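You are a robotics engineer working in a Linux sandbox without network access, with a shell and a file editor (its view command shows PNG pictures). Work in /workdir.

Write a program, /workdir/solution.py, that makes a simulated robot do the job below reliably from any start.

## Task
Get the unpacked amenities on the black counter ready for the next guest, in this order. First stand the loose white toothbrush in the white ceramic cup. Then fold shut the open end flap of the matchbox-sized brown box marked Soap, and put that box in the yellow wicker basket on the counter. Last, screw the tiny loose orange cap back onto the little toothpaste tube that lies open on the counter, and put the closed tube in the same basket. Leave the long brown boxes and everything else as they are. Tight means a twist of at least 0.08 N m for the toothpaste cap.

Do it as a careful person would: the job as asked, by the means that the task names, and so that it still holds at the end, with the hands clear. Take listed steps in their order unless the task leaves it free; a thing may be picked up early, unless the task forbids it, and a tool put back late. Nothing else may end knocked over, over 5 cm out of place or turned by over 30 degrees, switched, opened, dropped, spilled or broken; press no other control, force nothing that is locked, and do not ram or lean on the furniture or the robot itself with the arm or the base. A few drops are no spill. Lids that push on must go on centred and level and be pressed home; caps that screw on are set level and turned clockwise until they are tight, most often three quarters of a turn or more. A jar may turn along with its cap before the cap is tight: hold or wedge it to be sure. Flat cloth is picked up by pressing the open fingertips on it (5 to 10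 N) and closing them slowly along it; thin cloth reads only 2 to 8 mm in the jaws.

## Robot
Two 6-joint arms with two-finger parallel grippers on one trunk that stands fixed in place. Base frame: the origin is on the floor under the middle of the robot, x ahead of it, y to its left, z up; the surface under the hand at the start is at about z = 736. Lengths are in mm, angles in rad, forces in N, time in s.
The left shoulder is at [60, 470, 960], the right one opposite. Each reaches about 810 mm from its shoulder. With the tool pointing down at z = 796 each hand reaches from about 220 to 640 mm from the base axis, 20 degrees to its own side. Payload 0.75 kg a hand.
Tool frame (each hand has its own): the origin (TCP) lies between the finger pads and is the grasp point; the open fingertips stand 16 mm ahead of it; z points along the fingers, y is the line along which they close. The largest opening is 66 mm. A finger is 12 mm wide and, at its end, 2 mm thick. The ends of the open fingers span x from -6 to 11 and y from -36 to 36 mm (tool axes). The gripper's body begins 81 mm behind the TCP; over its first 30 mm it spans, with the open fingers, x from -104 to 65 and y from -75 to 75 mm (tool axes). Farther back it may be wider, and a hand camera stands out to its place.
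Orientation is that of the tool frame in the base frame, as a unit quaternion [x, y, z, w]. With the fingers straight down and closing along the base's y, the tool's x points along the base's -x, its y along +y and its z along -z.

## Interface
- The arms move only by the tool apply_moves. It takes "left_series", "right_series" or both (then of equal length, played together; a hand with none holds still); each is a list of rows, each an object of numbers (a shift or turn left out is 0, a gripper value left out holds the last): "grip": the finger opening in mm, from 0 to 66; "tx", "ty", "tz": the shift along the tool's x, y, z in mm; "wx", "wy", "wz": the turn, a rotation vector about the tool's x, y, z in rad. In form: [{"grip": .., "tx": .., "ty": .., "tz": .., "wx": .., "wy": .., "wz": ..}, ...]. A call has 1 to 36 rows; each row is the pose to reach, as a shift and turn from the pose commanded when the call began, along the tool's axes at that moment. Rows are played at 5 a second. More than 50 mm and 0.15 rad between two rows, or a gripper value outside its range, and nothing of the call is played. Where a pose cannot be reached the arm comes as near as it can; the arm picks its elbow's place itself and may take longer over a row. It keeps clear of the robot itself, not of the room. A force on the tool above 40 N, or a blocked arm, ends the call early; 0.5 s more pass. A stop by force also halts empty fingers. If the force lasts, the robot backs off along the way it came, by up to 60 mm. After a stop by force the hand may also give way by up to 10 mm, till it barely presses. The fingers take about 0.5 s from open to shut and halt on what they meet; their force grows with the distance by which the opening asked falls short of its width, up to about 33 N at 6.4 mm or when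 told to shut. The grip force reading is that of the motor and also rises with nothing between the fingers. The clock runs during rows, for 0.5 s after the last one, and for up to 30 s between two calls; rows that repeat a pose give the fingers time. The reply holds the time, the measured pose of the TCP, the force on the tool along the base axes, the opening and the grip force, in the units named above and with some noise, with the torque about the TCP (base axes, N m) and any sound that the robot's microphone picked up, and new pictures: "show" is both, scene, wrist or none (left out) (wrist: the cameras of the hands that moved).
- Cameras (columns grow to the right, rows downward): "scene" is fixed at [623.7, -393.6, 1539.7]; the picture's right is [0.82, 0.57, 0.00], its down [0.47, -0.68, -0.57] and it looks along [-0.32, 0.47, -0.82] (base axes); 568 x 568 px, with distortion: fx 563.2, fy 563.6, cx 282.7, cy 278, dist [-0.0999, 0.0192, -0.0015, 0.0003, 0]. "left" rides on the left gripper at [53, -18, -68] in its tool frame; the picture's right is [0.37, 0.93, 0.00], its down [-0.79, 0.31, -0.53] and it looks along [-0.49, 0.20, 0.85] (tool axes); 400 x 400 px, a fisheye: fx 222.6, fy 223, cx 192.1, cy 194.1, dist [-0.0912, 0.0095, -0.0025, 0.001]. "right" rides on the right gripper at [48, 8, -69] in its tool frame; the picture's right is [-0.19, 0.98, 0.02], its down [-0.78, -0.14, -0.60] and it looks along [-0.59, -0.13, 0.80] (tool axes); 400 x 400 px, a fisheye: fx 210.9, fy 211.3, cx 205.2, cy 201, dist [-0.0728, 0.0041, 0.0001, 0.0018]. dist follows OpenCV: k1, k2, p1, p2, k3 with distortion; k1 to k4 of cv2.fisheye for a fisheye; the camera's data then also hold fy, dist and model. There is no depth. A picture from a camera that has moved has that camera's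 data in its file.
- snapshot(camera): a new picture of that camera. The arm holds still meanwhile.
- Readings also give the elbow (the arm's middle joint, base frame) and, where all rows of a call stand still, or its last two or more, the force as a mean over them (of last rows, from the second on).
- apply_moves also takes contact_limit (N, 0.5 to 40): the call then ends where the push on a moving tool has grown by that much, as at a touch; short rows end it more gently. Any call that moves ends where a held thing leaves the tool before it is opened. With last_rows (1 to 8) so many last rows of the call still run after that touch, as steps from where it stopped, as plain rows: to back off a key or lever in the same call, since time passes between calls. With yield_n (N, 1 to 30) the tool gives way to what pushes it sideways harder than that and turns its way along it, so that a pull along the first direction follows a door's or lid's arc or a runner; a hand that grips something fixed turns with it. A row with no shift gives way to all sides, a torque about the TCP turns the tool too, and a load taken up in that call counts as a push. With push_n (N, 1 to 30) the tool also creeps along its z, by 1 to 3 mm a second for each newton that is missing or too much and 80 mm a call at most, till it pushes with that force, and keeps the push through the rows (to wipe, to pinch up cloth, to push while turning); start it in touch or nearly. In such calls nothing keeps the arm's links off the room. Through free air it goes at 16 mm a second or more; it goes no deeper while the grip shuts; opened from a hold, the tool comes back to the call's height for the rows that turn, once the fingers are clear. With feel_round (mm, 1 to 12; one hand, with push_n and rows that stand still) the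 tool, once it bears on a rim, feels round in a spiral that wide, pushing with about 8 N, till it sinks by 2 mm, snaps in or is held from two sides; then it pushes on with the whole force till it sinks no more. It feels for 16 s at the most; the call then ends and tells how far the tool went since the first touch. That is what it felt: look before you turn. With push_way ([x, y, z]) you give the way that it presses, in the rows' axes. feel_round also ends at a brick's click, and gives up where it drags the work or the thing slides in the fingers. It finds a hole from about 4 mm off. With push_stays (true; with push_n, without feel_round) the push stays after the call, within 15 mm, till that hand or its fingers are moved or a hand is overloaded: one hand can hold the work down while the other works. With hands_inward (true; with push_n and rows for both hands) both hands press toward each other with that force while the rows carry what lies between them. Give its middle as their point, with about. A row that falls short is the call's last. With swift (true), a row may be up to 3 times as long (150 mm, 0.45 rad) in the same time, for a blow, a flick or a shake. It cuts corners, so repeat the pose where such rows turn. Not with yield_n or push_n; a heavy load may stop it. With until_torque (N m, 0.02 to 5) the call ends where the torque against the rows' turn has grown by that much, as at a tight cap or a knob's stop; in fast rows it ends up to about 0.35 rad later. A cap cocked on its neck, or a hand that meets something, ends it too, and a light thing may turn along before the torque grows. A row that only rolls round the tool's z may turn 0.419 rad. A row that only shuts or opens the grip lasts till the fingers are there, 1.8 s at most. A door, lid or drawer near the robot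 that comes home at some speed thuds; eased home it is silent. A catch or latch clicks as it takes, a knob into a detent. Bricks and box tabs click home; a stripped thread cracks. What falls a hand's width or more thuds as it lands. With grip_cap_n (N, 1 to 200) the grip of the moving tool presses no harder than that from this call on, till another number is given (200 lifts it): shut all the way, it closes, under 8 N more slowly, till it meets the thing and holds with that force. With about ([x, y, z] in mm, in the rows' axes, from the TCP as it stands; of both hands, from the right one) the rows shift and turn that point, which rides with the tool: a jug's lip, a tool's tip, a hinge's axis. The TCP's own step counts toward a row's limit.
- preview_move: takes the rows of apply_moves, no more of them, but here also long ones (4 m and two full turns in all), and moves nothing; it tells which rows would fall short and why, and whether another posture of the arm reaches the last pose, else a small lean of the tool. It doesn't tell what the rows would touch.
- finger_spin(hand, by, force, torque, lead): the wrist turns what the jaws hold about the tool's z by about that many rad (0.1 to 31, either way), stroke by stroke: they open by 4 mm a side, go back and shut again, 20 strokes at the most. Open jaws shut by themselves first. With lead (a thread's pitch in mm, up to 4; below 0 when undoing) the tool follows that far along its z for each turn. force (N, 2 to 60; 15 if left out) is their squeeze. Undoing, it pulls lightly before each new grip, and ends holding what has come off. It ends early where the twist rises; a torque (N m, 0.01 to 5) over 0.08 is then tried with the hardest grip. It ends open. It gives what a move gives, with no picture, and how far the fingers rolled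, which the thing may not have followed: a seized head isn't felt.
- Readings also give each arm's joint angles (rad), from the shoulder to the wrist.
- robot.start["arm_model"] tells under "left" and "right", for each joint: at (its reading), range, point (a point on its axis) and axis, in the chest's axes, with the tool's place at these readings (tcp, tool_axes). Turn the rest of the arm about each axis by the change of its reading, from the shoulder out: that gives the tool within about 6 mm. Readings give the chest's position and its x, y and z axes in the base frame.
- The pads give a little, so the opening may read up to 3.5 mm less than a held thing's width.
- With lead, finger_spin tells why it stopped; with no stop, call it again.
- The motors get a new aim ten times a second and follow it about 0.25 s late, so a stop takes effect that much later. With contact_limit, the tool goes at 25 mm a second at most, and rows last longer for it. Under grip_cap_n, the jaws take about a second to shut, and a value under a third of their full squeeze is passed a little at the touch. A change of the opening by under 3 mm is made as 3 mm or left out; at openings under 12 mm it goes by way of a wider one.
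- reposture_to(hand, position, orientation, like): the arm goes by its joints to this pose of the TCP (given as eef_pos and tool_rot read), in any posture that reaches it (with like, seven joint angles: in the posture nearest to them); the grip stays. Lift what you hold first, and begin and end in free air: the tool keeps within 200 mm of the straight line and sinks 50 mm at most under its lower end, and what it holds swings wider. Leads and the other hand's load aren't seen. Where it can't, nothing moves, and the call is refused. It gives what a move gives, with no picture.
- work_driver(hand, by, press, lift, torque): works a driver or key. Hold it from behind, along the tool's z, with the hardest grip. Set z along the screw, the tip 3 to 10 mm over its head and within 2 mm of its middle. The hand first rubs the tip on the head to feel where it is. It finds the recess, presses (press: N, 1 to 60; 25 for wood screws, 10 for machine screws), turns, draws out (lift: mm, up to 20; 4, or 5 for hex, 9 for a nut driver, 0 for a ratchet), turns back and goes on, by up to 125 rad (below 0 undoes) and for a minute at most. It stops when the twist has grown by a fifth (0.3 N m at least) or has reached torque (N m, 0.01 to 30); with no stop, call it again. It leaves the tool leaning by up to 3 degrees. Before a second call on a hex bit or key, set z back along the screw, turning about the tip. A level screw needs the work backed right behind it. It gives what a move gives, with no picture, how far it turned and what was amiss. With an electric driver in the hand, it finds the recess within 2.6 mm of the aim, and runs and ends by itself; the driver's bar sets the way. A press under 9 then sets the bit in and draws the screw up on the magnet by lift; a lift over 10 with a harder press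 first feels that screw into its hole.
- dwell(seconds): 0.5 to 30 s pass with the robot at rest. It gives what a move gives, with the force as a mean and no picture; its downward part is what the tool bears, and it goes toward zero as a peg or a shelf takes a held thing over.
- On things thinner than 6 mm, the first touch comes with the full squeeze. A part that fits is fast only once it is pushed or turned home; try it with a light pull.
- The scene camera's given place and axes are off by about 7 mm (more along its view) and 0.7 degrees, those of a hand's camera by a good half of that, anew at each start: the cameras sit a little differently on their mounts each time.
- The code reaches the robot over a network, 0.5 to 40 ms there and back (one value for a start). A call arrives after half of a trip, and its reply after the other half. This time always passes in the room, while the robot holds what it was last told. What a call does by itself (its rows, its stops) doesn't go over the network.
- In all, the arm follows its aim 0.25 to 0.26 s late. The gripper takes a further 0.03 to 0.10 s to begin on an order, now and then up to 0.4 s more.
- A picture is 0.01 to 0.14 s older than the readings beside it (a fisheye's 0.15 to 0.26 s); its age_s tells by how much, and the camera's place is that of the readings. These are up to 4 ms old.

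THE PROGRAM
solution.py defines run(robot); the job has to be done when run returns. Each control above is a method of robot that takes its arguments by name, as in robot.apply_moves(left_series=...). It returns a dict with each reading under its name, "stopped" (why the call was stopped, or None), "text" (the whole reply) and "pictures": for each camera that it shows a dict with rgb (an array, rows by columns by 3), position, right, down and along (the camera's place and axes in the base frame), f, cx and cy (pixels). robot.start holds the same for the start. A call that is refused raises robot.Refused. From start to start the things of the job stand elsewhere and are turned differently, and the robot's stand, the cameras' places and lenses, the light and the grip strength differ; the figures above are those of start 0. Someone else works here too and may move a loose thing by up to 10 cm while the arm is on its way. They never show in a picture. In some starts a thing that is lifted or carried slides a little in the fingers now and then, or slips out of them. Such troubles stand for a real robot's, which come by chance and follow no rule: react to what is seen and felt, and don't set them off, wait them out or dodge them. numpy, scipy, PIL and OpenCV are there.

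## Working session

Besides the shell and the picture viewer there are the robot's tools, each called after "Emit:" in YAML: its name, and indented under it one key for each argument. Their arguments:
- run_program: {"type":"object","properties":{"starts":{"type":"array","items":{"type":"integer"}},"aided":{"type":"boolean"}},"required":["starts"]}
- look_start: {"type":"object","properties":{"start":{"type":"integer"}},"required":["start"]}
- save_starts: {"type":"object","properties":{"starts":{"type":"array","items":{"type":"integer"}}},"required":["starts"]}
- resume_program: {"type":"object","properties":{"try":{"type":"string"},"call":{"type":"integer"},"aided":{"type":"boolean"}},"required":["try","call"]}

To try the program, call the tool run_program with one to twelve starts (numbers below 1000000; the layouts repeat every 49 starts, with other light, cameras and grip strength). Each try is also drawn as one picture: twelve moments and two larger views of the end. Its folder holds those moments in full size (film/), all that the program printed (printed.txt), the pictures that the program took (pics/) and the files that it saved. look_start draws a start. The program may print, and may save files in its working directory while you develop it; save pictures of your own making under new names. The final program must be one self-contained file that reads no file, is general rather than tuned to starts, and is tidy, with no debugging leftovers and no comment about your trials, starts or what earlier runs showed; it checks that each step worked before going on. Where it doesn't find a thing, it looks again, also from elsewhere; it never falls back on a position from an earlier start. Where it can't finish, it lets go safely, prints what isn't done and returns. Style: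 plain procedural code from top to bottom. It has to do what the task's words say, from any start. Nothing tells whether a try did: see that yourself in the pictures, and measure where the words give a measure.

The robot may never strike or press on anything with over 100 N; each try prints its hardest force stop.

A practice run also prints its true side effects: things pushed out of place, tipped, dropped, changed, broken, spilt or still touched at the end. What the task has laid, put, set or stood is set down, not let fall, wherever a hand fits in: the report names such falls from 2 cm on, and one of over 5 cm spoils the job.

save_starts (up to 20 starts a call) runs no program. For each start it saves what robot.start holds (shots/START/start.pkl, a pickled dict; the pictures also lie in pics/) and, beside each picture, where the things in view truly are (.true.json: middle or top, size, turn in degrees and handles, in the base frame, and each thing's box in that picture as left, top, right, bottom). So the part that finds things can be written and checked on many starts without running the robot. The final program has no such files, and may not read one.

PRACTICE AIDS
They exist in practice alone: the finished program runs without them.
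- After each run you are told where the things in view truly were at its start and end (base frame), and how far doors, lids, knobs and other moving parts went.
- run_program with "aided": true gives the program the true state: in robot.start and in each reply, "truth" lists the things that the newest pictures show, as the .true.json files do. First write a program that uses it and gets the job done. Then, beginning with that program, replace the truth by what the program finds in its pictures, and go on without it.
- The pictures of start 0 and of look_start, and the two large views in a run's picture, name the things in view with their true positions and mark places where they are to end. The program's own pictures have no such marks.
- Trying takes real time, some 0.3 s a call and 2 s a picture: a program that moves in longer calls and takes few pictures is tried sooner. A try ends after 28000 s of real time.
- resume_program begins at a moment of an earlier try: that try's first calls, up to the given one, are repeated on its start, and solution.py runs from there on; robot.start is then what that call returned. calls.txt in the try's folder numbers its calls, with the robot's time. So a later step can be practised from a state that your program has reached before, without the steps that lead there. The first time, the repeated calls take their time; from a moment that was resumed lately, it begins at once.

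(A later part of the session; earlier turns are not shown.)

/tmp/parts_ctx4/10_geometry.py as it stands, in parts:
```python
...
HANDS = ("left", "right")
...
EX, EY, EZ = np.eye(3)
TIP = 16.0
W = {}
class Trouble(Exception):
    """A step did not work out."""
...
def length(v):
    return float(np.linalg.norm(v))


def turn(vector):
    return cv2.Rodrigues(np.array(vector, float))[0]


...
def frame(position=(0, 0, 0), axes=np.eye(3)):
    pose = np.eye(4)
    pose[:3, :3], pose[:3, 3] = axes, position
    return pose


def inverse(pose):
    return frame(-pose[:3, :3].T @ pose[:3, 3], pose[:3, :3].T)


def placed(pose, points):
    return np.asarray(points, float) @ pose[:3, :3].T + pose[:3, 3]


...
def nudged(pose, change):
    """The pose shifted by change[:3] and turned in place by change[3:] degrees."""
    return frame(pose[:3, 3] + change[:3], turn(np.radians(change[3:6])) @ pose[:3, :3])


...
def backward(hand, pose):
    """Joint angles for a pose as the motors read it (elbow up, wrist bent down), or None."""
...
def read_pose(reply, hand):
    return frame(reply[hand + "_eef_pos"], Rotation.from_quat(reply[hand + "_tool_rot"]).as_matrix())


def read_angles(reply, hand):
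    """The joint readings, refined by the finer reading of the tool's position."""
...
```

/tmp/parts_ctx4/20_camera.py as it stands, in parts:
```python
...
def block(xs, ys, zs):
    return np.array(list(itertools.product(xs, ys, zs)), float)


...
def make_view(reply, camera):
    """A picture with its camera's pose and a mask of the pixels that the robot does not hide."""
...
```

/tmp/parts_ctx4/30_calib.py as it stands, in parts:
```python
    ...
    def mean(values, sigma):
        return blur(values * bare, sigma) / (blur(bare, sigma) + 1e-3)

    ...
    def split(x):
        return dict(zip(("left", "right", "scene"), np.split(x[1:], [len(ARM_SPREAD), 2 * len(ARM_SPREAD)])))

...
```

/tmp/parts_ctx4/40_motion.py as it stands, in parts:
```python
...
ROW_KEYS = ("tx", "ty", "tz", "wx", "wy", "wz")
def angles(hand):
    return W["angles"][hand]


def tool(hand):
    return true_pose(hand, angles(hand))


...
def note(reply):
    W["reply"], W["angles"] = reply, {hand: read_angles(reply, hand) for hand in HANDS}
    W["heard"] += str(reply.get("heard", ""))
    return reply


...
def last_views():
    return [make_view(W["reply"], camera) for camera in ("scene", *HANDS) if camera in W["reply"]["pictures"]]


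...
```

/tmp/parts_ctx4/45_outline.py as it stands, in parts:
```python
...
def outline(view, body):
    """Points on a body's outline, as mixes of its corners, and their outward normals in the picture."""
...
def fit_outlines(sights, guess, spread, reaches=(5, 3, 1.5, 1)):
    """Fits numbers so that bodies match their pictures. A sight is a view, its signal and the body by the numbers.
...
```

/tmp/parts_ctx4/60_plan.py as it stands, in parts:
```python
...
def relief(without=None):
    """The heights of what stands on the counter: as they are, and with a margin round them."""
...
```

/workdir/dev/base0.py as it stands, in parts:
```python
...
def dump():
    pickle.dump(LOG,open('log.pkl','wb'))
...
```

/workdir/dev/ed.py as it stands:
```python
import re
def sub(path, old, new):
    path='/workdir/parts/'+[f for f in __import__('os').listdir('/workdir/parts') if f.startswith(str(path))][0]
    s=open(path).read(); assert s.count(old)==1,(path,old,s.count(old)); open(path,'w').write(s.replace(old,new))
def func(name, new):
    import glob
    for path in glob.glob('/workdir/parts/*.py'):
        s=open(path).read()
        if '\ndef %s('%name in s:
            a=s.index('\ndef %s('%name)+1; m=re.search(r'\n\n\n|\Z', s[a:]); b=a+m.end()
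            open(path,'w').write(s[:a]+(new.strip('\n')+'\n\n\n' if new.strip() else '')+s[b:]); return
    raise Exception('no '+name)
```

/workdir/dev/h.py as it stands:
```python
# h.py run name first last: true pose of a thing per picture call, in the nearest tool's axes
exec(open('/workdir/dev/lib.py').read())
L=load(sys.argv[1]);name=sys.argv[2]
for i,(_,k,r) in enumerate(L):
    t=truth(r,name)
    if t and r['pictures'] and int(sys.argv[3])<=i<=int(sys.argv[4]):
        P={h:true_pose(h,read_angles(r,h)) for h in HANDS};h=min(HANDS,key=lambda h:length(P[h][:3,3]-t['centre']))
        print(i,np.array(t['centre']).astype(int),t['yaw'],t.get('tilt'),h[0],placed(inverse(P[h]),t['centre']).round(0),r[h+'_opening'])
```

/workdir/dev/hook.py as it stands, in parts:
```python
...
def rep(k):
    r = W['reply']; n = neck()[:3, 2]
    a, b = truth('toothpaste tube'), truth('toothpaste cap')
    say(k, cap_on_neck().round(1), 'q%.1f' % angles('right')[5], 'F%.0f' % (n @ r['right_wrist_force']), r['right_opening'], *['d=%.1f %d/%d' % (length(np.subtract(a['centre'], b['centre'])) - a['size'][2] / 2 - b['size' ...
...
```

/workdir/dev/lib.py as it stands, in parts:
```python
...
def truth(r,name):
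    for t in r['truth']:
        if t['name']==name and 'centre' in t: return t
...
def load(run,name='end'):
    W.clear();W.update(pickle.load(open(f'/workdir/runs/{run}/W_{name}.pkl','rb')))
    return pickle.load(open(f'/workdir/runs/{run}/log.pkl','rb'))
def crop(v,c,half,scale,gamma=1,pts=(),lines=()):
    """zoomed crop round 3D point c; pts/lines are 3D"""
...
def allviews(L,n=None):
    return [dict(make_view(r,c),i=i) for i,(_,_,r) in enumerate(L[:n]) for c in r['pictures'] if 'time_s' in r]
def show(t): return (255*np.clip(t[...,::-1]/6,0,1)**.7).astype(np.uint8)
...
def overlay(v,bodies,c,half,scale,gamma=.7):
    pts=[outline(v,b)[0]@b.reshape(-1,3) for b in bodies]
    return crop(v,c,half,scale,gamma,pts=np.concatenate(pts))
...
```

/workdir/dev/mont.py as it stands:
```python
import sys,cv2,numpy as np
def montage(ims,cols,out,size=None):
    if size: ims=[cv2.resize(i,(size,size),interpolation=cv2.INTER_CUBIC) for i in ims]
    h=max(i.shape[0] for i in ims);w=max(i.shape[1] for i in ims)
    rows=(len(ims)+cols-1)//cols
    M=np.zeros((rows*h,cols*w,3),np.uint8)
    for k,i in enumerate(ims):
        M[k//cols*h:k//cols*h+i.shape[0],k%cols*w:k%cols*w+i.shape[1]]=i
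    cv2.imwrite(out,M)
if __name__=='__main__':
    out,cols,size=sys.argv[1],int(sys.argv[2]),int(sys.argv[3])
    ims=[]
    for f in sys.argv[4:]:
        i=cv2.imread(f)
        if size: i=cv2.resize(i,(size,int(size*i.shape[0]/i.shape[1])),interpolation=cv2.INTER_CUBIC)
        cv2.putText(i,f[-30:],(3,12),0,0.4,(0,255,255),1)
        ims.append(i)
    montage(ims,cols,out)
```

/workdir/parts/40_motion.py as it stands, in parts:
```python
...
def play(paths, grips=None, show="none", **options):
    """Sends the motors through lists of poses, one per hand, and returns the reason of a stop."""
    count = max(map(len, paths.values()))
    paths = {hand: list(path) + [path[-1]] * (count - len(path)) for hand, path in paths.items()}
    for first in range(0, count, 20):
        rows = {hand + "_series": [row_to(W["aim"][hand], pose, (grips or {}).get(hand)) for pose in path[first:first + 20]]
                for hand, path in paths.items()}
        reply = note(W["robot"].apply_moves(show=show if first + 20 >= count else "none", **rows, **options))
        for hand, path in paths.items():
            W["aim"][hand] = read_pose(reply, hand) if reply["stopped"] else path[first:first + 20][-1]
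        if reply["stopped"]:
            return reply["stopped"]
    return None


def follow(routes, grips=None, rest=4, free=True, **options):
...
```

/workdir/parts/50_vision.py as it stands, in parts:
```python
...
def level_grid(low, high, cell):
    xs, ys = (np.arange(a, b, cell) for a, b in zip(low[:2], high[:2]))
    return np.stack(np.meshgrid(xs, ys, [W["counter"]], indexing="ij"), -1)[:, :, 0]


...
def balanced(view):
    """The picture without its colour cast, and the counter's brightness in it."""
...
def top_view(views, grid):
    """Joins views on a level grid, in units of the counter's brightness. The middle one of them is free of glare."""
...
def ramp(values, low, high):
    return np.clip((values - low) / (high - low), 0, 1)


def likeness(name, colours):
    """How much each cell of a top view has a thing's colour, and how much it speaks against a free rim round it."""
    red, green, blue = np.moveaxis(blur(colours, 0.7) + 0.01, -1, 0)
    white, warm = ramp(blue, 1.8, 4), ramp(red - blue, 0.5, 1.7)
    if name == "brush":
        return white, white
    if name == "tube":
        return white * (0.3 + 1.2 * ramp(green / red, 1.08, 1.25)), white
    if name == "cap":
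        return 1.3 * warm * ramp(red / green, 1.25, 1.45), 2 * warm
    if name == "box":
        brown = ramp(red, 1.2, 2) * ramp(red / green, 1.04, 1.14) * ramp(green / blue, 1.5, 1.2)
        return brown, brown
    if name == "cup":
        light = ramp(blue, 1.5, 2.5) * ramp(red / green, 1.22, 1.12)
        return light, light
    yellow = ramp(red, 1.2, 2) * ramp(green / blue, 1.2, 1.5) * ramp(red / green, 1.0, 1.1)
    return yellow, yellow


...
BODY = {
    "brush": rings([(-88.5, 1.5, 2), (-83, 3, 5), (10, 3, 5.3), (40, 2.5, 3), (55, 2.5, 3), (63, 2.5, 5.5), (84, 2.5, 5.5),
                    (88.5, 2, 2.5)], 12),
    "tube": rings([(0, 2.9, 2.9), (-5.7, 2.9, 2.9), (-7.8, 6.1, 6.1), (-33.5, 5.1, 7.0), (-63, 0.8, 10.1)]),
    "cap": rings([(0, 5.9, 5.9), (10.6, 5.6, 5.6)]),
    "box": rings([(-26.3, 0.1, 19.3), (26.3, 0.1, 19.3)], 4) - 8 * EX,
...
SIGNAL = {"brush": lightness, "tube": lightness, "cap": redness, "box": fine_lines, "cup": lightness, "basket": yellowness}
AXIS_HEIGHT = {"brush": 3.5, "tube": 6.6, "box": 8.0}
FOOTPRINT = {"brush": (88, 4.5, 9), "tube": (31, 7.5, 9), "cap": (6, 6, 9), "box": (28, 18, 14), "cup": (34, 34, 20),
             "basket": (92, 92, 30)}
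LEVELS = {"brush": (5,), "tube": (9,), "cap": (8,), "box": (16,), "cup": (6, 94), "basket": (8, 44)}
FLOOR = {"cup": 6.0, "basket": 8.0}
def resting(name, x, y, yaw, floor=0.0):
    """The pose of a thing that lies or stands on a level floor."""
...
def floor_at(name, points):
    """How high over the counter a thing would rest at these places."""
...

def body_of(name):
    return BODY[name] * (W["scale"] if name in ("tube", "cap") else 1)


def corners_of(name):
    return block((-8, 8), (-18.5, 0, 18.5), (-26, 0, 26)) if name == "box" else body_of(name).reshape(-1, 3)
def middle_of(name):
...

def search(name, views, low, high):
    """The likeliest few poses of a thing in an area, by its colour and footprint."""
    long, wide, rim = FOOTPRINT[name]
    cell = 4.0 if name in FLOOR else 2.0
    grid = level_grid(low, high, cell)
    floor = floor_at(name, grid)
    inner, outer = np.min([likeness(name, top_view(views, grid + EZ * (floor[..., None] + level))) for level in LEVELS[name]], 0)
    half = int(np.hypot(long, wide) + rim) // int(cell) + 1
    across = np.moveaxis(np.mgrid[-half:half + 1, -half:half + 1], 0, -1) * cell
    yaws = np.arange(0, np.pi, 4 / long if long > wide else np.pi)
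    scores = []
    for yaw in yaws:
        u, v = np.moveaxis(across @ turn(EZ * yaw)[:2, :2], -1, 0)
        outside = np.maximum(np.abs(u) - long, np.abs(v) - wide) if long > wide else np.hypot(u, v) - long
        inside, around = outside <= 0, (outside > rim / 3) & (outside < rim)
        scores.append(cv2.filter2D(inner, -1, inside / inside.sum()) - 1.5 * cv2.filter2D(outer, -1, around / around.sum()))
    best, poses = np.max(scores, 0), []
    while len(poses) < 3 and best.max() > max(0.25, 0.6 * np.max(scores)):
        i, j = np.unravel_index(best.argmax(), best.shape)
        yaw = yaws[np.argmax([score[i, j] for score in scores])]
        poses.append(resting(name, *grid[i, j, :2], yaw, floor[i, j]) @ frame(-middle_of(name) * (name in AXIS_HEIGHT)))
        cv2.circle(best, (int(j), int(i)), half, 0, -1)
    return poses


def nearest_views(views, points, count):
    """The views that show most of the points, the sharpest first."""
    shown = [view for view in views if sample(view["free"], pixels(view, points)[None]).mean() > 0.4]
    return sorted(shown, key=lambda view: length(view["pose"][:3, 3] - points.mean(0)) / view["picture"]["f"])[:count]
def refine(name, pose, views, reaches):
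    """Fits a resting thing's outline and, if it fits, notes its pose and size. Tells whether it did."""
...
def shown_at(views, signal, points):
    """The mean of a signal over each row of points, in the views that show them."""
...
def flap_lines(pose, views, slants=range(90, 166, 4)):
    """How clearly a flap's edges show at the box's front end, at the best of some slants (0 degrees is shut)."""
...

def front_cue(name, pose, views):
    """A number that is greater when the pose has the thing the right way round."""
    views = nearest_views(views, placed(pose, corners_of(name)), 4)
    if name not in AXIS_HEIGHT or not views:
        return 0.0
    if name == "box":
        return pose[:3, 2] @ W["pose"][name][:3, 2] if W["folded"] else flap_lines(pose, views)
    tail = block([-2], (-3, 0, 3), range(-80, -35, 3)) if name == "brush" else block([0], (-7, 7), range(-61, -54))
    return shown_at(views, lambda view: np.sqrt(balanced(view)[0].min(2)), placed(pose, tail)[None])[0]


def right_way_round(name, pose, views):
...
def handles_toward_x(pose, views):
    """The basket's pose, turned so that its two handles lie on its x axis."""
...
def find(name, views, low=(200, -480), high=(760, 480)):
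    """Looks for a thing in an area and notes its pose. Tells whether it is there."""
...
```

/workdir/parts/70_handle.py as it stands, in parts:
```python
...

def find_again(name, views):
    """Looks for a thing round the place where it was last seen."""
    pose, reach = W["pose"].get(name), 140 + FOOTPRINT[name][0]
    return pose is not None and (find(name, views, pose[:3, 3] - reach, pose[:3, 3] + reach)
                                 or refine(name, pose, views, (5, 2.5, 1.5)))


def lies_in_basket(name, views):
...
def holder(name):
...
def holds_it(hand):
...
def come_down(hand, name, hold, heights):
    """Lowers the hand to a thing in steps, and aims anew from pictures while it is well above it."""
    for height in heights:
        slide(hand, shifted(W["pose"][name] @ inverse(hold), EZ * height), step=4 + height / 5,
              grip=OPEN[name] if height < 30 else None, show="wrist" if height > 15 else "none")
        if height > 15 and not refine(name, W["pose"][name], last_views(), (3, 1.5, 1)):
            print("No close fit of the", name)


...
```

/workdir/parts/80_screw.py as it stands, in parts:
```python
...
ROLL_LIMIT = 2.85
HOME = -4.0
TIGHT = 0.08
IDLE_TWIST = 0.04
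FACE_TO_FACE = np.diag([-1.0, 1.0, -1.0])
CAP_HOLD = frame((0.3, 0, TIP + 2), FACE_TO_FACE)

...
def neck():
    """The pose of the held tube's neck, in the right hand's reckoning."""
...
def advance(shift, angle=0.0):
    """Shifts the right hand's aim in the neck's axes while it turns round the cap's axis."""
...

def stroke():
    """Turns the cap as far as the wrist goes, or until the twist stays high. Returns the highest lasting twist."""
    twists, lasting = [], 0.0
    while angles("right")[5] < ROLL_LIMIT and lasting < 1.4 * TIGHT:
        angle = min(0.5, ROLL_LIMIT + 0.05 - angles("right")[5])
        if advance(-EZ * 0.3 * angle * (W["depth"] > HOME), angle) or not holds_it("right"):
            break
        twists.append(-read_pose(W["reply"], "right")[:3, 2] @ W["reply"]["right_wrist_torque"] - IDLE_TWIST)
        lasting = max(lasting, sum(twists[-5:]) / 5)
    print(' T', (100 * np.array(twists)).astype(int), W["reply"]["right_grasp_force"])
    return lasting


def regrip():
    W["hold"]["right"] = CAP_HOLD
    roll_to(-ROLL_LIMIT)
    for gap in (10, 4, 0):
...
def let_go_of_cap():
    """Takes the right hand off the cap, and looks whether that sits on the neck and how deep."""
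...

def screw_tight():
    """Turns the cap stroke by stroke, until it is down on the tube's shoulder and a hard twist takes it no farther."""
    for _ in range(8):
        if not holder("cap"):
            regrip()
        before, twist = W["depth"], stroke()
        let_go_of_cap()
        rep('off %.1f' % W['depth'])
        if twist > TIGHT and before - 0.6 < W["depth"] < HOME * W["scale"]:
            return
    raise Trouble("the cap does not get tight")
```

View /tmp/a.png

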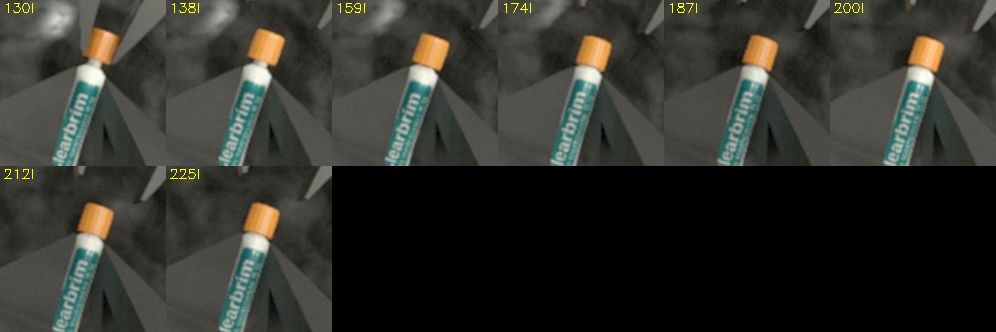

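```bash
cd /workdir && python3 - <<'EOF'
exec(open('/workdir/dev/ed.py').read())
sub(80,'IDLE_TWIST = 0.04','WRIST_FRICTION = 0.12')
sub(80,'frame((0.3, 0, TIP + 2)','frame((2, 0, TIP + 2)')
func('stroke','''
def stroke():
    """Turns the cap as far as the wrist goes. Counts the signs that it is tight: a high twist, or pads that roll on it."""
    signs, seat = 0, (inverse(tool("right")) @ neck())[0, 3]
    while angles("right")[5] < ROLL_LIMIT and signs < 3:
        angle = min(0.4, ROLL_LIMIT + 0.05 - angles("right")[5])
        if advance(-EZ * 0.3 * angle * (W["depth"] > HOME), angle) or not holds_it("right"):
            break
        twist = -read_pose(W["reply"], "right")[:3, 2] @ W["reply"]["right_wrist_torque"]
        print(' T%d' % (100 * twist), end='')
        signs += int(twist > TIGHT + WRIST_FRICTION)
        if abs((inverse(tool("right")) @ neck())[0, 3] - seat) > 2.5:
            print(' roll', end='')
            return signs + 1
    return signs
''')
func('screw_tight','''
def screw_tight():
    """Turns the cap stroke by stroke, until it is down on the tube's shoulder and has shown there thrice to be tight."""
    total = 0
    for _ in range(10):
        if not holder("cap"):
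            regrip()
        before, signs = W["depth"], stroke()
        let_go_of_cap()
        rep('off %.1f' % W['depth'])
        total = total + (signs or W["depth"] > before - 0.5) if W["depth"] < HOME * W["scale"] else 0
        if total >= 3:
            return
    raise Trouble("the cap does not get tight")
''')
EOF
python3 dev/h.py 044_start0 'toothpaste tube' 237 268; python3 dev/h.py 044_start17 'soap box' 45 70; python3 - <<'EOF'
exec(open('/workdir/dev/lib.py').read())
for run,a,b in (('044_start17',52,66),('044_start0',252,263)):
    L=load(run)
    print([(i,L[i][1].get('grip_cap_n'),L[i][2]['left_opening'],L[i][2]['left_grasp_force']) for i in range(a,b)])
ims=[]
for run in ('044_start61','044_start11','044_start1'):
    L=load(run);W['heard']='';note(L[-1][2]);print(run,{n:placed(p,middle_of(n)).round() for n,p in W['pose'].items()},W['counter'])
    h=relief();im=np.dstack([W['bare']*90,h[0]*2.4,h[1]*1.3]).clip(0,255).astype(np.uint8)[50:270,70:410][::-1,::-1]
    ims.append(cv2.resize(im,(330,220)))
L=load('044_start11');V=allviews(L[-6:])[-3:]
ims+=[cv2.resize(crop(v,[557,-94,750],45,3.6,.7),(330,330))[55:275] for v in V]
montage(ims,3,'/tmp/a.png')
EOF
```

```text
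237 [374  87 830] 7.0 69 l [-17.   4.   1.] 11.2
253 [324  65 743] -24.0 90 l [  47. -156.  278.] 66.0
256 [324  65 743] -24.0 90 l [-24.  11.  74.] 66.0
257 [324  65 743] -24.0 90 l [-11.  14.  48.] 66.0
258 [324  65 743] -24.0 90 l [-1. 14. 30.] 32.0
46 [345 140 745] -73.0 0 l [-4. -1. 68.] 46.2
48 [345 140 745] -73.0 0 l [21. -2. 81.] 66.1
49 [345 140 745] -73.0 0 l [11. -2. 52.] 66.1
50 [345 140 745] -73.0 0 l [ 5. -3. 35.] 66.1
62 [344 140 745] -72.0 0 l [ 66. -66. 267.] 65.8
64 [344 140 745] -72.0 0 l [20. -3. 78.] 65.8
65 [344 140 745] -72.0 0 l [10. -3. 51.] 65.8
66 [344 140 745] -72.0 0 l [ 3. -2. 33.] 65.8
[(52, None, 66.1, 0.0), (53, None, 66.1, 0.1), (54, 5, 52.9, 3.9), (55, 6, 52.9, 4.1), (56, None, 36.1, 0.1), (57, 200, 15.7, 0.0), (58, 200, 31.9, 0.0), (59, None, 31.9, 0.0), (60, None, 31.9, 0.1), (61, None, 65.8, 0.1), (62, None, 65.8, 0.1), (63, None, 65.8, 0.0), (64, None, 65.8, 0.1), (65, None, 65.8, 0.1)]
[(252, None, 66.0, 0.0), (253, None, 66.0, 0.0), (254, None, 66.0, 0.0), (255, None, 66.0, 0.1), (256, None, 66.0, 0.1), (257, None, 66.0, 0.1), (258, None, 32.0, 0.1), (259, None, 32.0, 0.4), (260, None, 31.7, 0.0), (261, None, 32.0, 0.0), (262, 200, 0.0, 25.7)]
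044_start61 {'tube': array([402., -80., 748.]), 'cap': array([ 374., -115.,  747.]), 'box': array([ 785., -161.,  749.]), 'cup': array([ 628., -225.,  792.]), 'basket': array([593.,  17., 765.])} 741.1774343487135
044_start11 {'tube': array([ 409., -139.,  740.]), 'cap': array([ 372., -159.,  739.]), 'box': array([ 774., -264.,  741.]), 'cup': array([ 616., -304.,  784.]), 'basket': array([567., -74., 757.])} 733.474660396094
044_start1 {'tube': array([564., -28., 748.]), 'box': array([590.,   4., 749.]), 'cup': array([ 609., -223.,  784.]), 'basket': array([592.,   4., 757.])} 733.1966956668074
```

View /tmp/a.png

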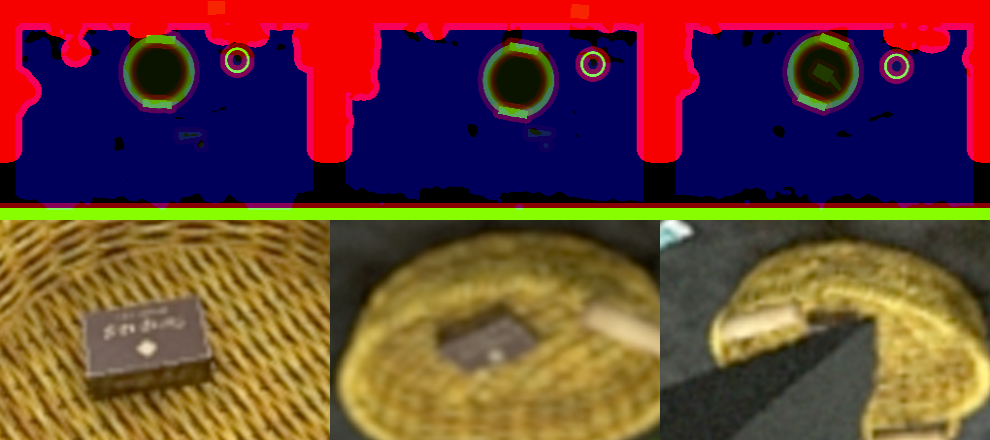

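```bash
cd /workdir && cat > dev/bench.py <<'EOF'
# bench.py names [runglob]: whole-area find on every parked/hover glance, against truth
import os;os.environ['OMP_NUM_THREADS']='1';os.environ['OPENBLAS_NUM_THREADS']='1'
exec(open('/workdir/dev/lib.py').read());cv2.setNumThreads(1)
TRUE={'brush':'toothbrush','tube':'toothpaste tube','cap':'toothpaste cap','box':'soap box','cup':'toothbrush cup','basket':'counter basket'}
def cache(run):
    f='/tmp/bench_%s.pkl'%run
    if not os.path.exists(f):
        L=load(run);S=[]
        for i,(_,k,r) in enumerate(L):
            if i and len(r['pictures'])==3 and 'truth' in r: S.append((i,[make_view(r,c) for c in ('scene',*HANDS)],{n:truth(r,t) for n,t in TRUE.items()}))
        pickle.dump((dict(W),S),open(f,'wb'))
    w,S=pickle.load(open(f,'rb'));W.clear();W.update(w);return S
def one(run):
    S=cache(run);out=[];basket=W['pose'].get('basket');scale=W['scale']
    for i,V,T in S:
        for n in sys.argv[1].split(','):
            t=T[n]
            if not t or (n not in FLOOR and t['centre'][2]>W['counter']+21): continue
            if n=='cap' and t['tilt']>10: continue
            W['pose']={'basket':basket} if n!='basket' and basket is not None else {};W['folded']=False;W['scale']=scale;W['debug']=0
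            ok=find(n,V);parked=all(V[0]['hands'][h][0][2,3]>W['counter']+240 for h in HANDS)
            out.append((run,i,n,ok,(placed(W['pose'][n],middle_of(n))-t['centre'])[:2] if ok else None,parked,W['debug']))
    return out
if __name__=='__main__':
    from multiprocessing import Pool
    runs=sorted(p.split('/')[-2] for g in (sys.argv[2:] or ['028','033','037','039','044']) for p in glob.glob('/workdir/runs/%s*/W_end.pkl'%g))
    for R in Pool(2).imap(one,runs):
        if not R: continue
        E=np.array([r[4] for r in R if r[3] and length(r[4])<25] or [[0,0]]);m=np.median(E,0)
        bad=['%d%s%s:%s'%(r[1],'P'*r[5],r[2][:3],'%d'%length(r[4]-m) if r[3] else '-') for r in R if not r[3] or length(r[4]-m)>5]
        print(R[0][0],len(R),m.round(),*bad)
EOF
time python3 dev/bench.py box,tube,cap,brush,cup,basket
```

```text
028_start14 49 [ 1. -0.] 12Pbox:525 14box:419
028_start3 59 [ 4. -5.] 14cup:5 24Pcup:5 31Pcup:5 33cup:5 35cup:5 46cup:5 56cup:5 62Pcup:5 64cup:5 80cup:5 90cup:5
028_start4 55 [ 4. -2.] 14cap:471 14cup:- 24cap:470 33cup:415 44box:5 60cup:- 69cup:- 88cup:418
028_start6 54 [ 3. -0.] 33box:14
033_start2 23 [ 1. -0.] 15tub:5 49box:431
033_start7 23 [1. 0.] 12Pcup:5 14bru:20 14cup:- 33cup:386 44bru:24 44cup:-
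033_start8 17 [ 3. -2.] 15box:6 15cup:394 25cup:-
033_start9 23 [-0.  5.] 14cup:5 32cup:5 46box:20 46cup:5
037_start10 80 [2. 0.] 12Pcup:- 15cup:- 25Pcup:- 31Pcup:- 37Pcup:- 43Pcup:- 55Pbru:5 55Pcup:- 58Pbru:6 58Pcup:- 60bru:5 60cup:- 71bru:5 71cup:- 73bru:5 73cup:-
037_start12 59 [-2. -1.] 24cap:5 24cup:- 31Pcup:- 83box:222
037_start13 60 [ 1. -0.] 59Pbox:294 62box:294 72cup:- 197box:255 212Pbox:294
037_start15 60 [ 6. -1.] 24bas:-
037_start16 90 [-5.  2.] 12Pcup:7 15tub:6 15cup:- 25Ptub:- 25Pcup:- 28Pcup:- 30Pcup:- 33Pcup:- 35Pcup:- 38Pcup:- 40Pcup:- 43Pcup:- 53Pcup:- 98cup:-
037_start5 32 [ 3. -1.]
039_start10 83 [2. 0.] 12Pcup:- 13Pcup:- 16cup:- 26Pcup:- 33Pbox:544 33Pcup:- 68Pcup:- 69Pcup:- 71cup:- 97cup:- 249Pcup:-
039_start12 73 [-2. -1.] 25cup:- 213Ptub:-
039_start16 83 [-6.  2.] 16cup:- 26Pcap:478 26Pcup:- 28Pcap:478 28Pcup:- 34Pcup:6 37Pcup:5 38Pcup:5 40cup:23 54cup:23 66cup:22 72Pcup:5 73Pcup:5 76cup:22 86cup:- 196Pcup:6
039_start5 72 [ 3. -2.]
044_start0 74 [ 2. -6.] 36bas:5 50bas:5 72bas:5 256bas:5
044_start1 80 [ 3. -3.] 36box:8 198box:354 209cup:- 215Pbox:226
044_start11 83 [11.  1.]
044_start17 82 [-5.  1.] 25Pcup:658 94cup:-
044_start18 77 [-0.  3.] 26bas:- 49box:5 177box:279
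044_start2 86 [1. 0.] 194bas:-
044_start61 38 [-2. -1.] 25cup:- 25bas:- 38Pcap:467
044_start7 77 [ 1. -0.] 13Pcup:670 15cup:386 25cup:- 32Pcup:670 33Pcup:670 48cup:386 59cup:386 66Pcup:670 67Pcup:670 69cup:386 85cup:- 95cup:- 192Pcup:671
real	3m27.322s
user	6m34.505s
sys	0m4.592s
```

```bash
cd /workdir && cat > dev/b2.py <<'EOF'
# b2.py name run:i ... : top view, likeness and overlays at the true place
import sys;args=sys.argv[1:];__name__='x';exec(open('/workdir/dev/bench.py').read())
n=args[0];ims=[]
for a in args[1:]:
    run,i=a.split(':');S=cache(run);_,V,T=[s for s in S if s[0]==int(i)][0];c=np.array(T[n]['centre']);W['folded']=False
    R=FOOTPRINT[n][0]+70;g=level_grid(c-R,c+R,2);fl=floor_at(n,g)[...,None]
    tv=[top_view(V,g+EZ*(fl+l)) for l in LEVELS[n]]
    ims+=[show(tv[-1]),np.dstack([(likeness(n,t)[0].clip(0,1)*255).astype(np.uint8) for t in (tv[0],tv[-1],tv[-1])])]
    P=search(n,V,c-R-70,c+R+70);P=[p for p in P if length((placed(p,middle_of(n))-c)[:2])<25]
    p=P[0] if P else resting(n,c[0],c[1],np.radians(T[n]['yaw']-90*(n=='tube')),floor_at(n,c))@frame(-middle_of(n)*(n in AXIS_HEIGHT))
    ok=refine(n,right_way_round(n,p,V),V,(8,4,2) if n in FLOOR else (5,2.5,1.5));print(a,'search',len(P),(placed(p,middle_of(n))-c)[:2].round(),'refine',ok,W['debug'],'colour',tv[-1][len(g)//2-3:len(g)//2+4,len(g)//2-3:len(g)//2+4].reshape(-1,3).mean(0))
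    ims+=[overlay(v,[placed(W['pose'][n] if ok else p,body_of(n))],c,60 if n in FLOOR else 30,1.6 if n in FLOOR else 3.2) for v in V]
montage([cv2.resize(i,(170,170)) for i in ims],5,'/tmp/a.png')
EOF
python3 dev/b2.py cup 039_start10:12 044_start7:13 039_start16:26 044_start17:25
```

```text
039_start10:12 search 1 [2. 2.] refine True [0.73 0.7 ] colour [2.47 2.5  2.57]
044_start7:13 search 1 [18.  6.] refine True [0.5  0.95] colour [1.66 1.69 1.63]
039_start16:26 search 0 [0. 0.] refine True [0.75] colour [1.58 1.57 1.54]
044_start17:25 search 1 [10.  6.] refine True [0.93] colour [1.12 1.12 1.12]
```

View /tmp/a.png

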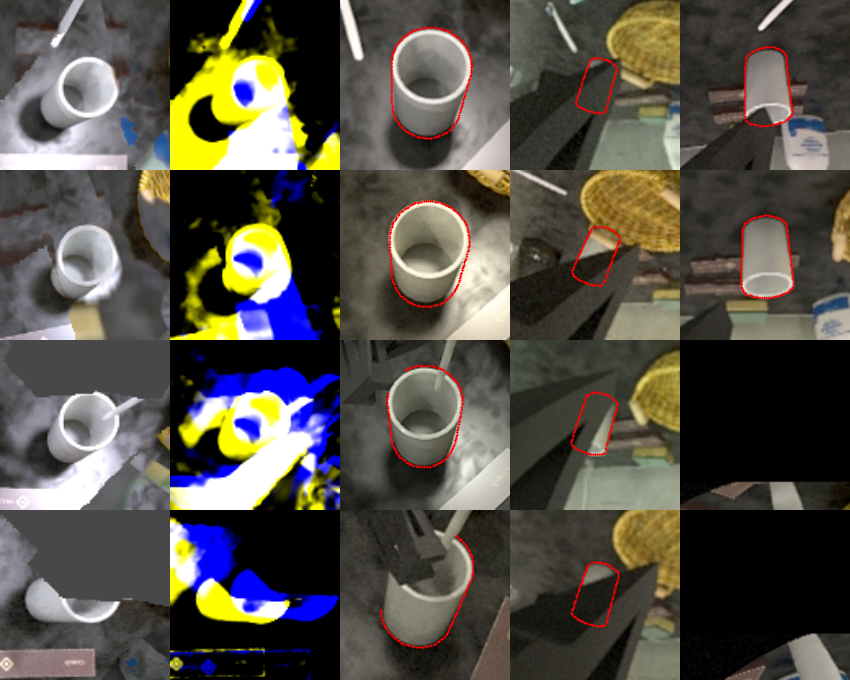

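```bash
cd /workdir && python3 - <<'EOF'
exec(open('/workdir/dev/ed.py').read())
sub(50,'''    if name == "cup":
        light = ramp(blue, 1.5, 2.5) * ramp(red / green, 1.22, 1.12)
        return light, light
''','''    if name == "cup":
        ridge = 1.5 * ramp(blue / cv2.morphologyEx(blue, cv2.MORPH_OPEN, np.ones((5, 5))), 1.03, 1.3)
        return ridge * ramp(red / green, 1.22, 1.12) * ramp(green / blue, 1.3, 1.15), 0.4 * ridge
''')
sub(50,'"cup": (6, 94)','"cup": (100,)')
sub(50,'"cup": (34, 34, 20)','"cup": (37, 37, 9)')
func('search','''
def search(name, views, low, high):
    """The likeliest few poses of a thing in an area, by its colour and footprint. The cup is known by its rim."""
    long, wide, rim = FOOTPRINT[name]
    cell = 4.0 if name == "basket" else 2.0
    half = int(np.hypot(long, wide) + rim) // int(cell) + 1
    grid = level_grid(np.subtract(low, half * cell), np.add(high, half * cell), cell)
    floor = floor_at(name, grid)
    inner, outer = np.min([likeness(name, top_view(views, grid + EZ * (floor[..., None] + level))) for level in LEVELS[name]], 0)
    across = np.moveaxis(np.mgrid[-half:half + 1, -half:half + 1], 0, -1) * cell
    yaws = np.arange(0, np.pi, 4 / long if long > wide else np.pi)
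    scores = []
    for yaw in yaws:
        u, v = np.moveaxis(across @ turn(EZ * yaw)[:2, :2], -1, 0)
        outside = np.maximum(np.abs(u) - long, np.abs(v) - wide) if long > wide else np.hypot(u, v) - long
        inside, around = (outside <= 0) & ((outside > -5) | (name != "cup")), (outside > rim / 3) & (outside < rim)
        score = cv2.filter2D(inner, -1, inside / inside.sum()) - 1.5 * cv2.filter2D(outer, -1, around / around.sum())
        scores.append(np.pad(score[half:-half, half:-half], half))
    best, poses = np.max(scores, 0), []
    W["debug2"] = []
    while len(poses) < 3 and best.max() > max(0.25, 0.6 * np.max(scores)):
        i, j = np.unravel_index(best.argmax(), best.shape)
        W["debug2"].append(round(float(best.max()), 2))
        yaw = yaws[np.argmax([score[i, j] for score in scores])]
        poses.append(resting(name, *grid[i, j, :2], yaw, floor[i, j]) @ frame(-middle_of(name) * (name in AXIS_HEIGHT)))
        cv2.circle(best, (int(j), int(i)), half, 0, -1)
    return poses
''')
func('find','''
def find(name, views, near=None):
    """Looks for a thing, all over the counter or near a place, and notes its pose. Tells whether it is there."""
    low, high = (230, -430), (730 if name in FLOOR else 610, 430)
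    if near is not None:
        low, high = near[:2] - 115, np.minimum(near[:2] + 115, (730 if name in FLOOR else 690, 450))
    for pose in search(name, views, low, high):
        if refine(name, right_way_round(name, pose, views), views, (8, 4, 2) if name in FLOOR else (5, 2.5, 1.5)):
            pose = W["pose"][name]
            W["pose"][name] = handles_toward_x(pose, views) if name == "basket" else right_way_round(name, pose, views)
            return True
    return False
''')
func('find_again','''
def find_again(name, views):
    """Looks for a thing round the place where it was last seen. Cup and basket are known by a part of their outline too."""
    pose = W["pose"].get(name)
    return pose is not None and (find(name, views, placed(pose, middle_of(name)))
                                 or name in FLOOR and refine(name, pose, views, (5, 2.5, 1.5)))
''')
s=open('/workdir/dev/bench.py').read()
s=s.replace("ok=find(n,V);","ok=find(n,V,np.array(t['centre']) if floor_at(n,np.array(t['centre'])) else None);").replace("parked,W['debug']))","parked,W['debug'],W['debug2']))")
s=s.replace("print(R[0][0],len(R),m.round(),*bad)","print(R[0][0],len(R),*[n[:2]+'%.2f'%min([r[7][0] for r in R if r[2]==n and r[5] and r[3]] or [0]) for n in sys.argv[1].split(',')],'|',*bad)").replace("length(r[4]-m)>5","length(r[4]-m)>7")
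open('/workdir/dev/bench.py','w').write(s)
EOF
time python3 dev/bench.py box,tube,cap,brush,cup,basket 028 033 037_start13 037_start15 039 044
```

```text
028_start14 49 bo0.74 tu0.95 ca0.78 br0.90 cu0.89 ba0.71 |
028_start3 59 bo0.85 tu1.06 ca1.04 br0.85 cu1.06 ba0.65 |
028_start4 55 bo0.82 tu1.02 ca1.08 br0.93 cu1.13 ba0.72 |
028_start6 54 bo0.87 tu1.05 ca0.90 br0.85 cu1.15 ba0.78 | 33box:14
033_start2 23 bo0.91 tu1.00 ca0.83 br0.94 cu1.04 ba0.76 | 49box:-
033_start7 23 bo0.93 tu1.01 ca0.90 br0.63 cu1.24 ba0.82 | 14bru:20 44bru:24
033_start8 17 bo0.92 tu0.98 ca1.10 br0.93 cu1.32 ba0.87 |
033_start9 23 bo0.93 tu1.09 ca1.04 br0.91 cu1.20 ba0.76 | 46box:20
037_start13 60 bo0.73 tu0.54 ca0.99 br0.76 cu0.91 ba0.64 |
037_start15 60 bo0.82 tu1.01 ca0.72 br0.93 cu1.08 ba0.55 |
039_start10 83 bo0.84 tu0.38 ca0.46 br0.94 cu1.09 ba0.68 |
039_start12 73 bo0.81 tu1.01 ca0.72 br0.83 cu1.06 ba0.63 | 213Ptub:-
039_start16 83 bo0.83 tu0.85 ca0.43 br0.89 cu0.79 ba0.66 |
039_start5 72 bo0.85 tu0.83 ca0.95 br0.90 cu0.99 ba0.70 |
044_start0 74 bo0.87 tu1.02 ca0.74 br0.75 cu1.04 ba0.67 |
044_start1 80 bo0.76 tu0.98 ca0.58 br0.88 cu0.83 ba0.56 | 36box:8 209cup:-
044_start11 83 bo0.76 tu1.00 ca0.96 br0.82 cu0.84 ba0.76 |
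044_start17 82 bo0.82 tu0.86 ca1.00 br0.88 cu0.54 ba0.68 |
044_start18 77 bo0.83 tu0.69 ca0.84 br0.82 cu0.85 ba0.64 | 26bas:-
044_start2 86 bo0.85 tu0.78 ca0.73 br0.93 cu0.95 ba0.61 |
044_start61 38 bo0.80 tu0.96 ca0.76 br0.86 cu1.02 ba0.71 | 25bas:-
044_start7 77 bo0.81 tu0.82 ca0.85 br0.66 cu1.19 ba0.61 |
real	2m35.464s
user	4m57.048s
sys	0m2.325s
```

```bash
cd /workdir && python3 dev/b2.py box 028_start6:33 033_start9:46 && cp /tmp/a.png /tmp/a1.png && python3 dev/b2.py brush 033_start7:14 && cp /tmp/a.png /tmp/a2.png && python3 dev/b2.py tube 039_start12:213 039_start10:249 && python3 -c "
import cv2,numpy as np
cv2.imwrite('/tmp/a.png',np.vstack([cv2.imread('/tmp/a%s.png'%k) for k in (1,2,'')]))"
```

```text
028_start6:33 search 1 [ 2. -8.] refine True [0.72 0.59 0.7 ] colour [2.14 1.65 1.59]
033_start9:46 search 1 [-2. -8.] refine True [0.68] colour [2.92 2.31 2.18]
033_start7:14 search 1 [18.  8.] refine True [0.74 0.81] colour [5.98 6.15 7.14]
039_start12:213 search 0 [0. 0.] refine False [0.28 0.41] colour [5.26 5.05 4.67]
039_start10:249 search 1 [ 1. -1.] refine True [0.87 0.82 0.91] colour [4.64 5.4  5.83]
```

View /tmp/a.png

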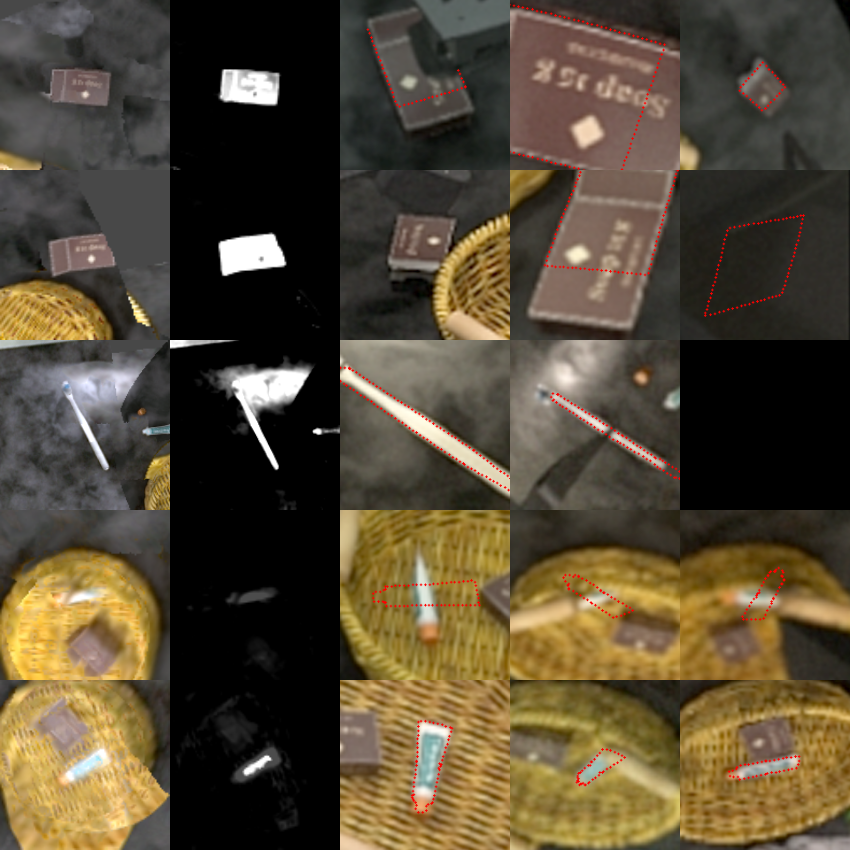

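```bash
cd /workdir && python3 - <<'EOF'
exec(open('/workdir/dev/lib.py').read())
L=load('044_start0');ims=[]
for i in (253,256,257,258):
    for c in L[i][2]['pictures']:
        if c=='left' or (c=='scene' and i==253): ims.append(overlay(make_view(L[i][2],c),[placed(W['pose']['tube'],body_of('tube'))],[324,62,743],40 if i==253 else 80,2.5 if i==253 else 1.25))
print(placed(W['pose']['tube'],middle_of('tube')),W['counter'],W['scale'])
for i in range(256,263): W['heard']='';note(L[i][2]);print(i,placed(inverse(tool('left')),placed(W['pose']['tube'],-23*EZ)).round(1),W['sag']['left']*1e3 if i==262 else '')
L=load('044_start1')
for i in range(195,len(L)):
    t=truth(L[i][2],'toothpaste tube')
    if 'scene' in L[i][2]['pictures']: ims.append(crop(make_view(L[i][2],'scene'),t['centre'] if t else [500,0,750],70,100/70,.7));print(i,t and (t['centre'],t['tilt']))
montage(ims,5,'/tmp/a.png')
EOF
```

```text
[326.99  61.18 743.07] 736.4685800860277 1.061059008141992
256 [-11.8   7.7  78.8] 
257 [ 0.9 10.8 53.1] 
258 [10.3 10.6 35.6] 
259 [14.7 12.9 28.7] 
260 [17.4 15.8 25.4] 
261 [17.9 13.7 21.1] 
262 [15.6 10.7 19.4] [ 29.2  -11.04  12.7   30.   -11.85 -30.  ]
198 ([365.0, 2.0, 740.0], 90)
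200 ([365.0, 2.0, 740.0], 90)
209 ([557.0, -22.0, 831.0], 105)
215 ([558.0, -21.0, 758.0], 111)
```

View /tmp/a.png

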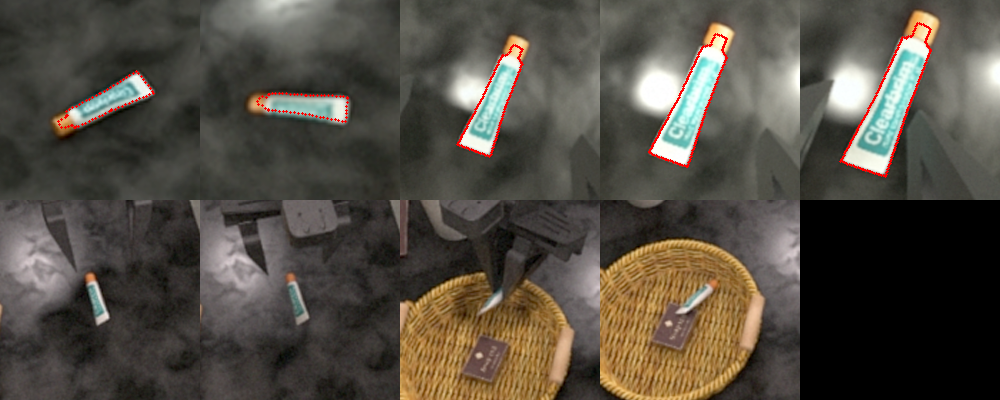

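```bash
cd /workdir && python3 - <<'EOF'
exec(open('/workdir/dev/lib.py').read())
for run,h,idx in (('044_start0','left',(150,243,253,256,258)),('044_start1','left',(150,190,198,215))):
  L=load(run)
  for both in (0,1):
    A={h:read_pose(L[0][2],h) for h in HANDS};out=[]
    for i,(n,k,r) in enumerate(L):
        for g in HANDS:
            if g+'_series' in k:
                w=k[g+'_series'][-1];v=[w.get(a,0) for a in ROW_KEYS];A[g]=A[g]@frame(v[:3],turn(v[3:]))
            if r.get('stopped') and (both or g+'_series' in k): A[g]=read_pose(r,g)
        if i in idx: out.append(((backward(h,A[h])-read_angles(r,h))*1e3).astype(int))
    print(run,both,*out)
EOF
```

```text
044_start0 0 [ 5  2 -1 15 -1 -5] [ 37 -25  21  61 -14 -94] [ 30 -26  26  62 -37 -88] [ 64   2  -4  35   1 -46] [ 70   0   9  37  -7 -51]
044_start0 1 [ 5  2 -1 15 -1 -5] [ 1 -8 -1 -3  8 -4] [ 2 -3 -1  3  3 -4] [ -1  17 -15   5   5   0] [ 3 11  3  4 -7 -2]
044_start1 0 [ 1  5 -3  0 -2 -3] [ 13  14 -10  -8  -5   6] [13  0  4 -9 -2  0] [11 23 -5 -5 -3 -2]
044_start1 1 [ 1  5 -3  0 -2 -3] [  3   9 -10   0  -1   6] [ 1 -4  1  1  3 -5] [ 0 18 -8  5  2 -7]
```

```bash
cd /workdir && python3 - <<'EOF'
exec(open('/workdir/dev/ed.py').read())
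sub(40,'''        for hand, path in paths.items():
            W["aim"][hand] = read_pose(reply, hand) if reply["stopped"] else path[first:first + 20][-1]
        if reply["stopped"]:
            return reply["stopped"]
''','''        if reply["stopped"]:
            W["aim"] = {hand: read_pose(reply, hand) for hand in HANDS}
            return reply["stopped"]
        W["aim"].update({hand: path[:first + 20][-1] for hand, path in paths.items()})
''')
func('body_of','''
def body_of(name):
    body = BODY[name] * (W["scale"] if name in ("tube", "cap") else 1)
    return body[..., [1, 0, 2]] if name == "tube" and W["on edge"] else body
''')
func('refine','''
def fit_resting(name, pose, views, reaches):
    """Fits a resting thing's outline. Returns the share of it that was found, the pose and what else was learnt."""
    middle = frame(placed(pose, middle_of(name)))

    def posed(x):
        return nudged(middle, np.array([x[0], x[1], 0, 0, 0, x[2]])) @ inverse(middle) @ pose

    sights = [(view, SIGNAL[name](view), lambda x: placed(posed(x), body_of(name) * (1 + x[3])))
              for view in nearest_views(views, placed(pose, corners_of(name)), 4)]
    if not sights:
        return 0.0, pose, {}
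    x, support = fit_outlines(sights, np.zeros(4), np.array([5, 5, 5, 0.02 if name == "tube" else 1e-5]), reaches)
    facts = {"scale": float(np.clip(W["scale"] * (1 + x[3]), 0.88, 1.14)), "on edge": W["on edge"]}
    return np.mean(sorted(support)[len(support) // 2:]), posed(x), facts


def refine(name, guesses, views, reaches):
    """Notes the best fit that one of these poses leads to, if it is a good one. Tells whether it is."""
    on_edge, fits = W["on edge"], []
    for W["on edge"] in (not on_edge, on_edge) if name == "tube" else (on_edge,):
        fits += [fit_resting(name, pose, views, reaches) for pose in guesses]
    support, pose, facts = max(fits, key=lambda fit: fit[0])
    W["debug"] = np.round([fit[0] for fit in fits], 2)
    if support > 0.45:
        W["pose"][name] = pose
        W.update(facts)
    return support > 0.45
''')
func('front_cue','''
def front_cue(name, pose, views):
    """A number that is greater when the pose has the box or the brush the right way round."""
    views = nearest_views(views, placed(pose, corners_of(name)), 4)
    if not views:
        return 0.0
    if name == "box":
        return pose[:3, 2] @ W["front"] if W["front"].any() else flap_lines(pose, views)
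    tail = block([-2], (-3, 0, 3), range(-80, -35, 3))
    return shown_at(views, lambda view: np.sqrt(balanced(view)[0].min(2)), placed(pose, tail)[None])[0]
''')
func('right_way_round','''
def ways_round(name, pose, views):
    """Of a pose and its reverse, those that a thing may have."""
    both = [pose, pose @ frame(2 * middle_of(name), turn(EX * np.pi))]
    if name in ("box", "brush"):
        return [max(both, key=lambda way: front_cue(name, way, views))]
    return both if name == "tube" else [pose]
''')
sub(50,'''        if refine(name, right_way_round(name, pose, views), views, (8, 4, 2) if name in FLOOR else (5, 2.5, 1.5)):
            pose = W["pose"][name]
            W["pose"][name] = handles_toward_x(pose, views) if name == "basket" else right_way_round(name, pose, views)
''','''        guesses = [way for shift in {"box": (-7, 0, 7), "brush": (-14, 0, 14)}.get(name, (0,))
                   for way in ways_round(name, pose @ frame(EZ * shift), views)]
        if refine(name, guesses, views, (8, 4, 2) if name in FLOOR else (5, 2.5, 1.5)):
            pose = W["pose"][name]
            W["pose"][name] = handles_toward_x(pose, views) if name == "basket" else ways_round(name, pose, views)[0]
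''')
sub(50,'return pose[:3, 2] @ W["front"] if W["front"].any() else flap_lines(pose, views)','return flap_lines(pose, views)')
sub(50,'white * (0.3 + 1.2 * ramp','white * (0.55 + 0.9 * ramp')
sub(50,'max(0.25, 0.6','max(0.18, 0.6')
sub(70,'refine(name, pose, views, (5','refine(name, [pose], views, (5')
sub(70,'''        if height > 15 and not refine(name, W["pose"][name], last_views(), (3, 1.5, 1)):
            print("No close fit of the", name)''','''        if height > 15:
            refine(name, [W["pose"][name]], last_views(), (3, 1.5, 1))''')
EOF
grep -n 'folded\|right_way_round' parts/* dev/*.py
```

```text
parts/70_handle.py:258:    W["folded"] = True
parts/85_job.py:7:             between=np.zeros(3), depth=0.0, folded=False, shut=False, capped=False,
dev/b2.py:5:    run,i=a.split(':');S=cache(run);_,V,T=[s for s in S if s[0]==int(i)][0];c=np.array(T[n]['centre']);W['folded']=False
dev/b2.py:11:    ok=refine(n,right_way_round(n,p,V),V,(8,4,2) if n in FLOOR else (5,2.5,1.5));print(a,'search',len(P),(placed(p,middle_of(n))-c)[:2].round(),'refine',ok,W['debug'],'colour',tv[-1][len(g)//2-3:len(g)//2+4,len(g)//2-3:len(g)//2+4].reshape(-1,3).mean(0))
dev/bench.py:20:            W['pose']={'basket':basket} if n!='basket' and basket is not None else {};W['folded']=False;W['scale']=scale;W['debug']=0
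```

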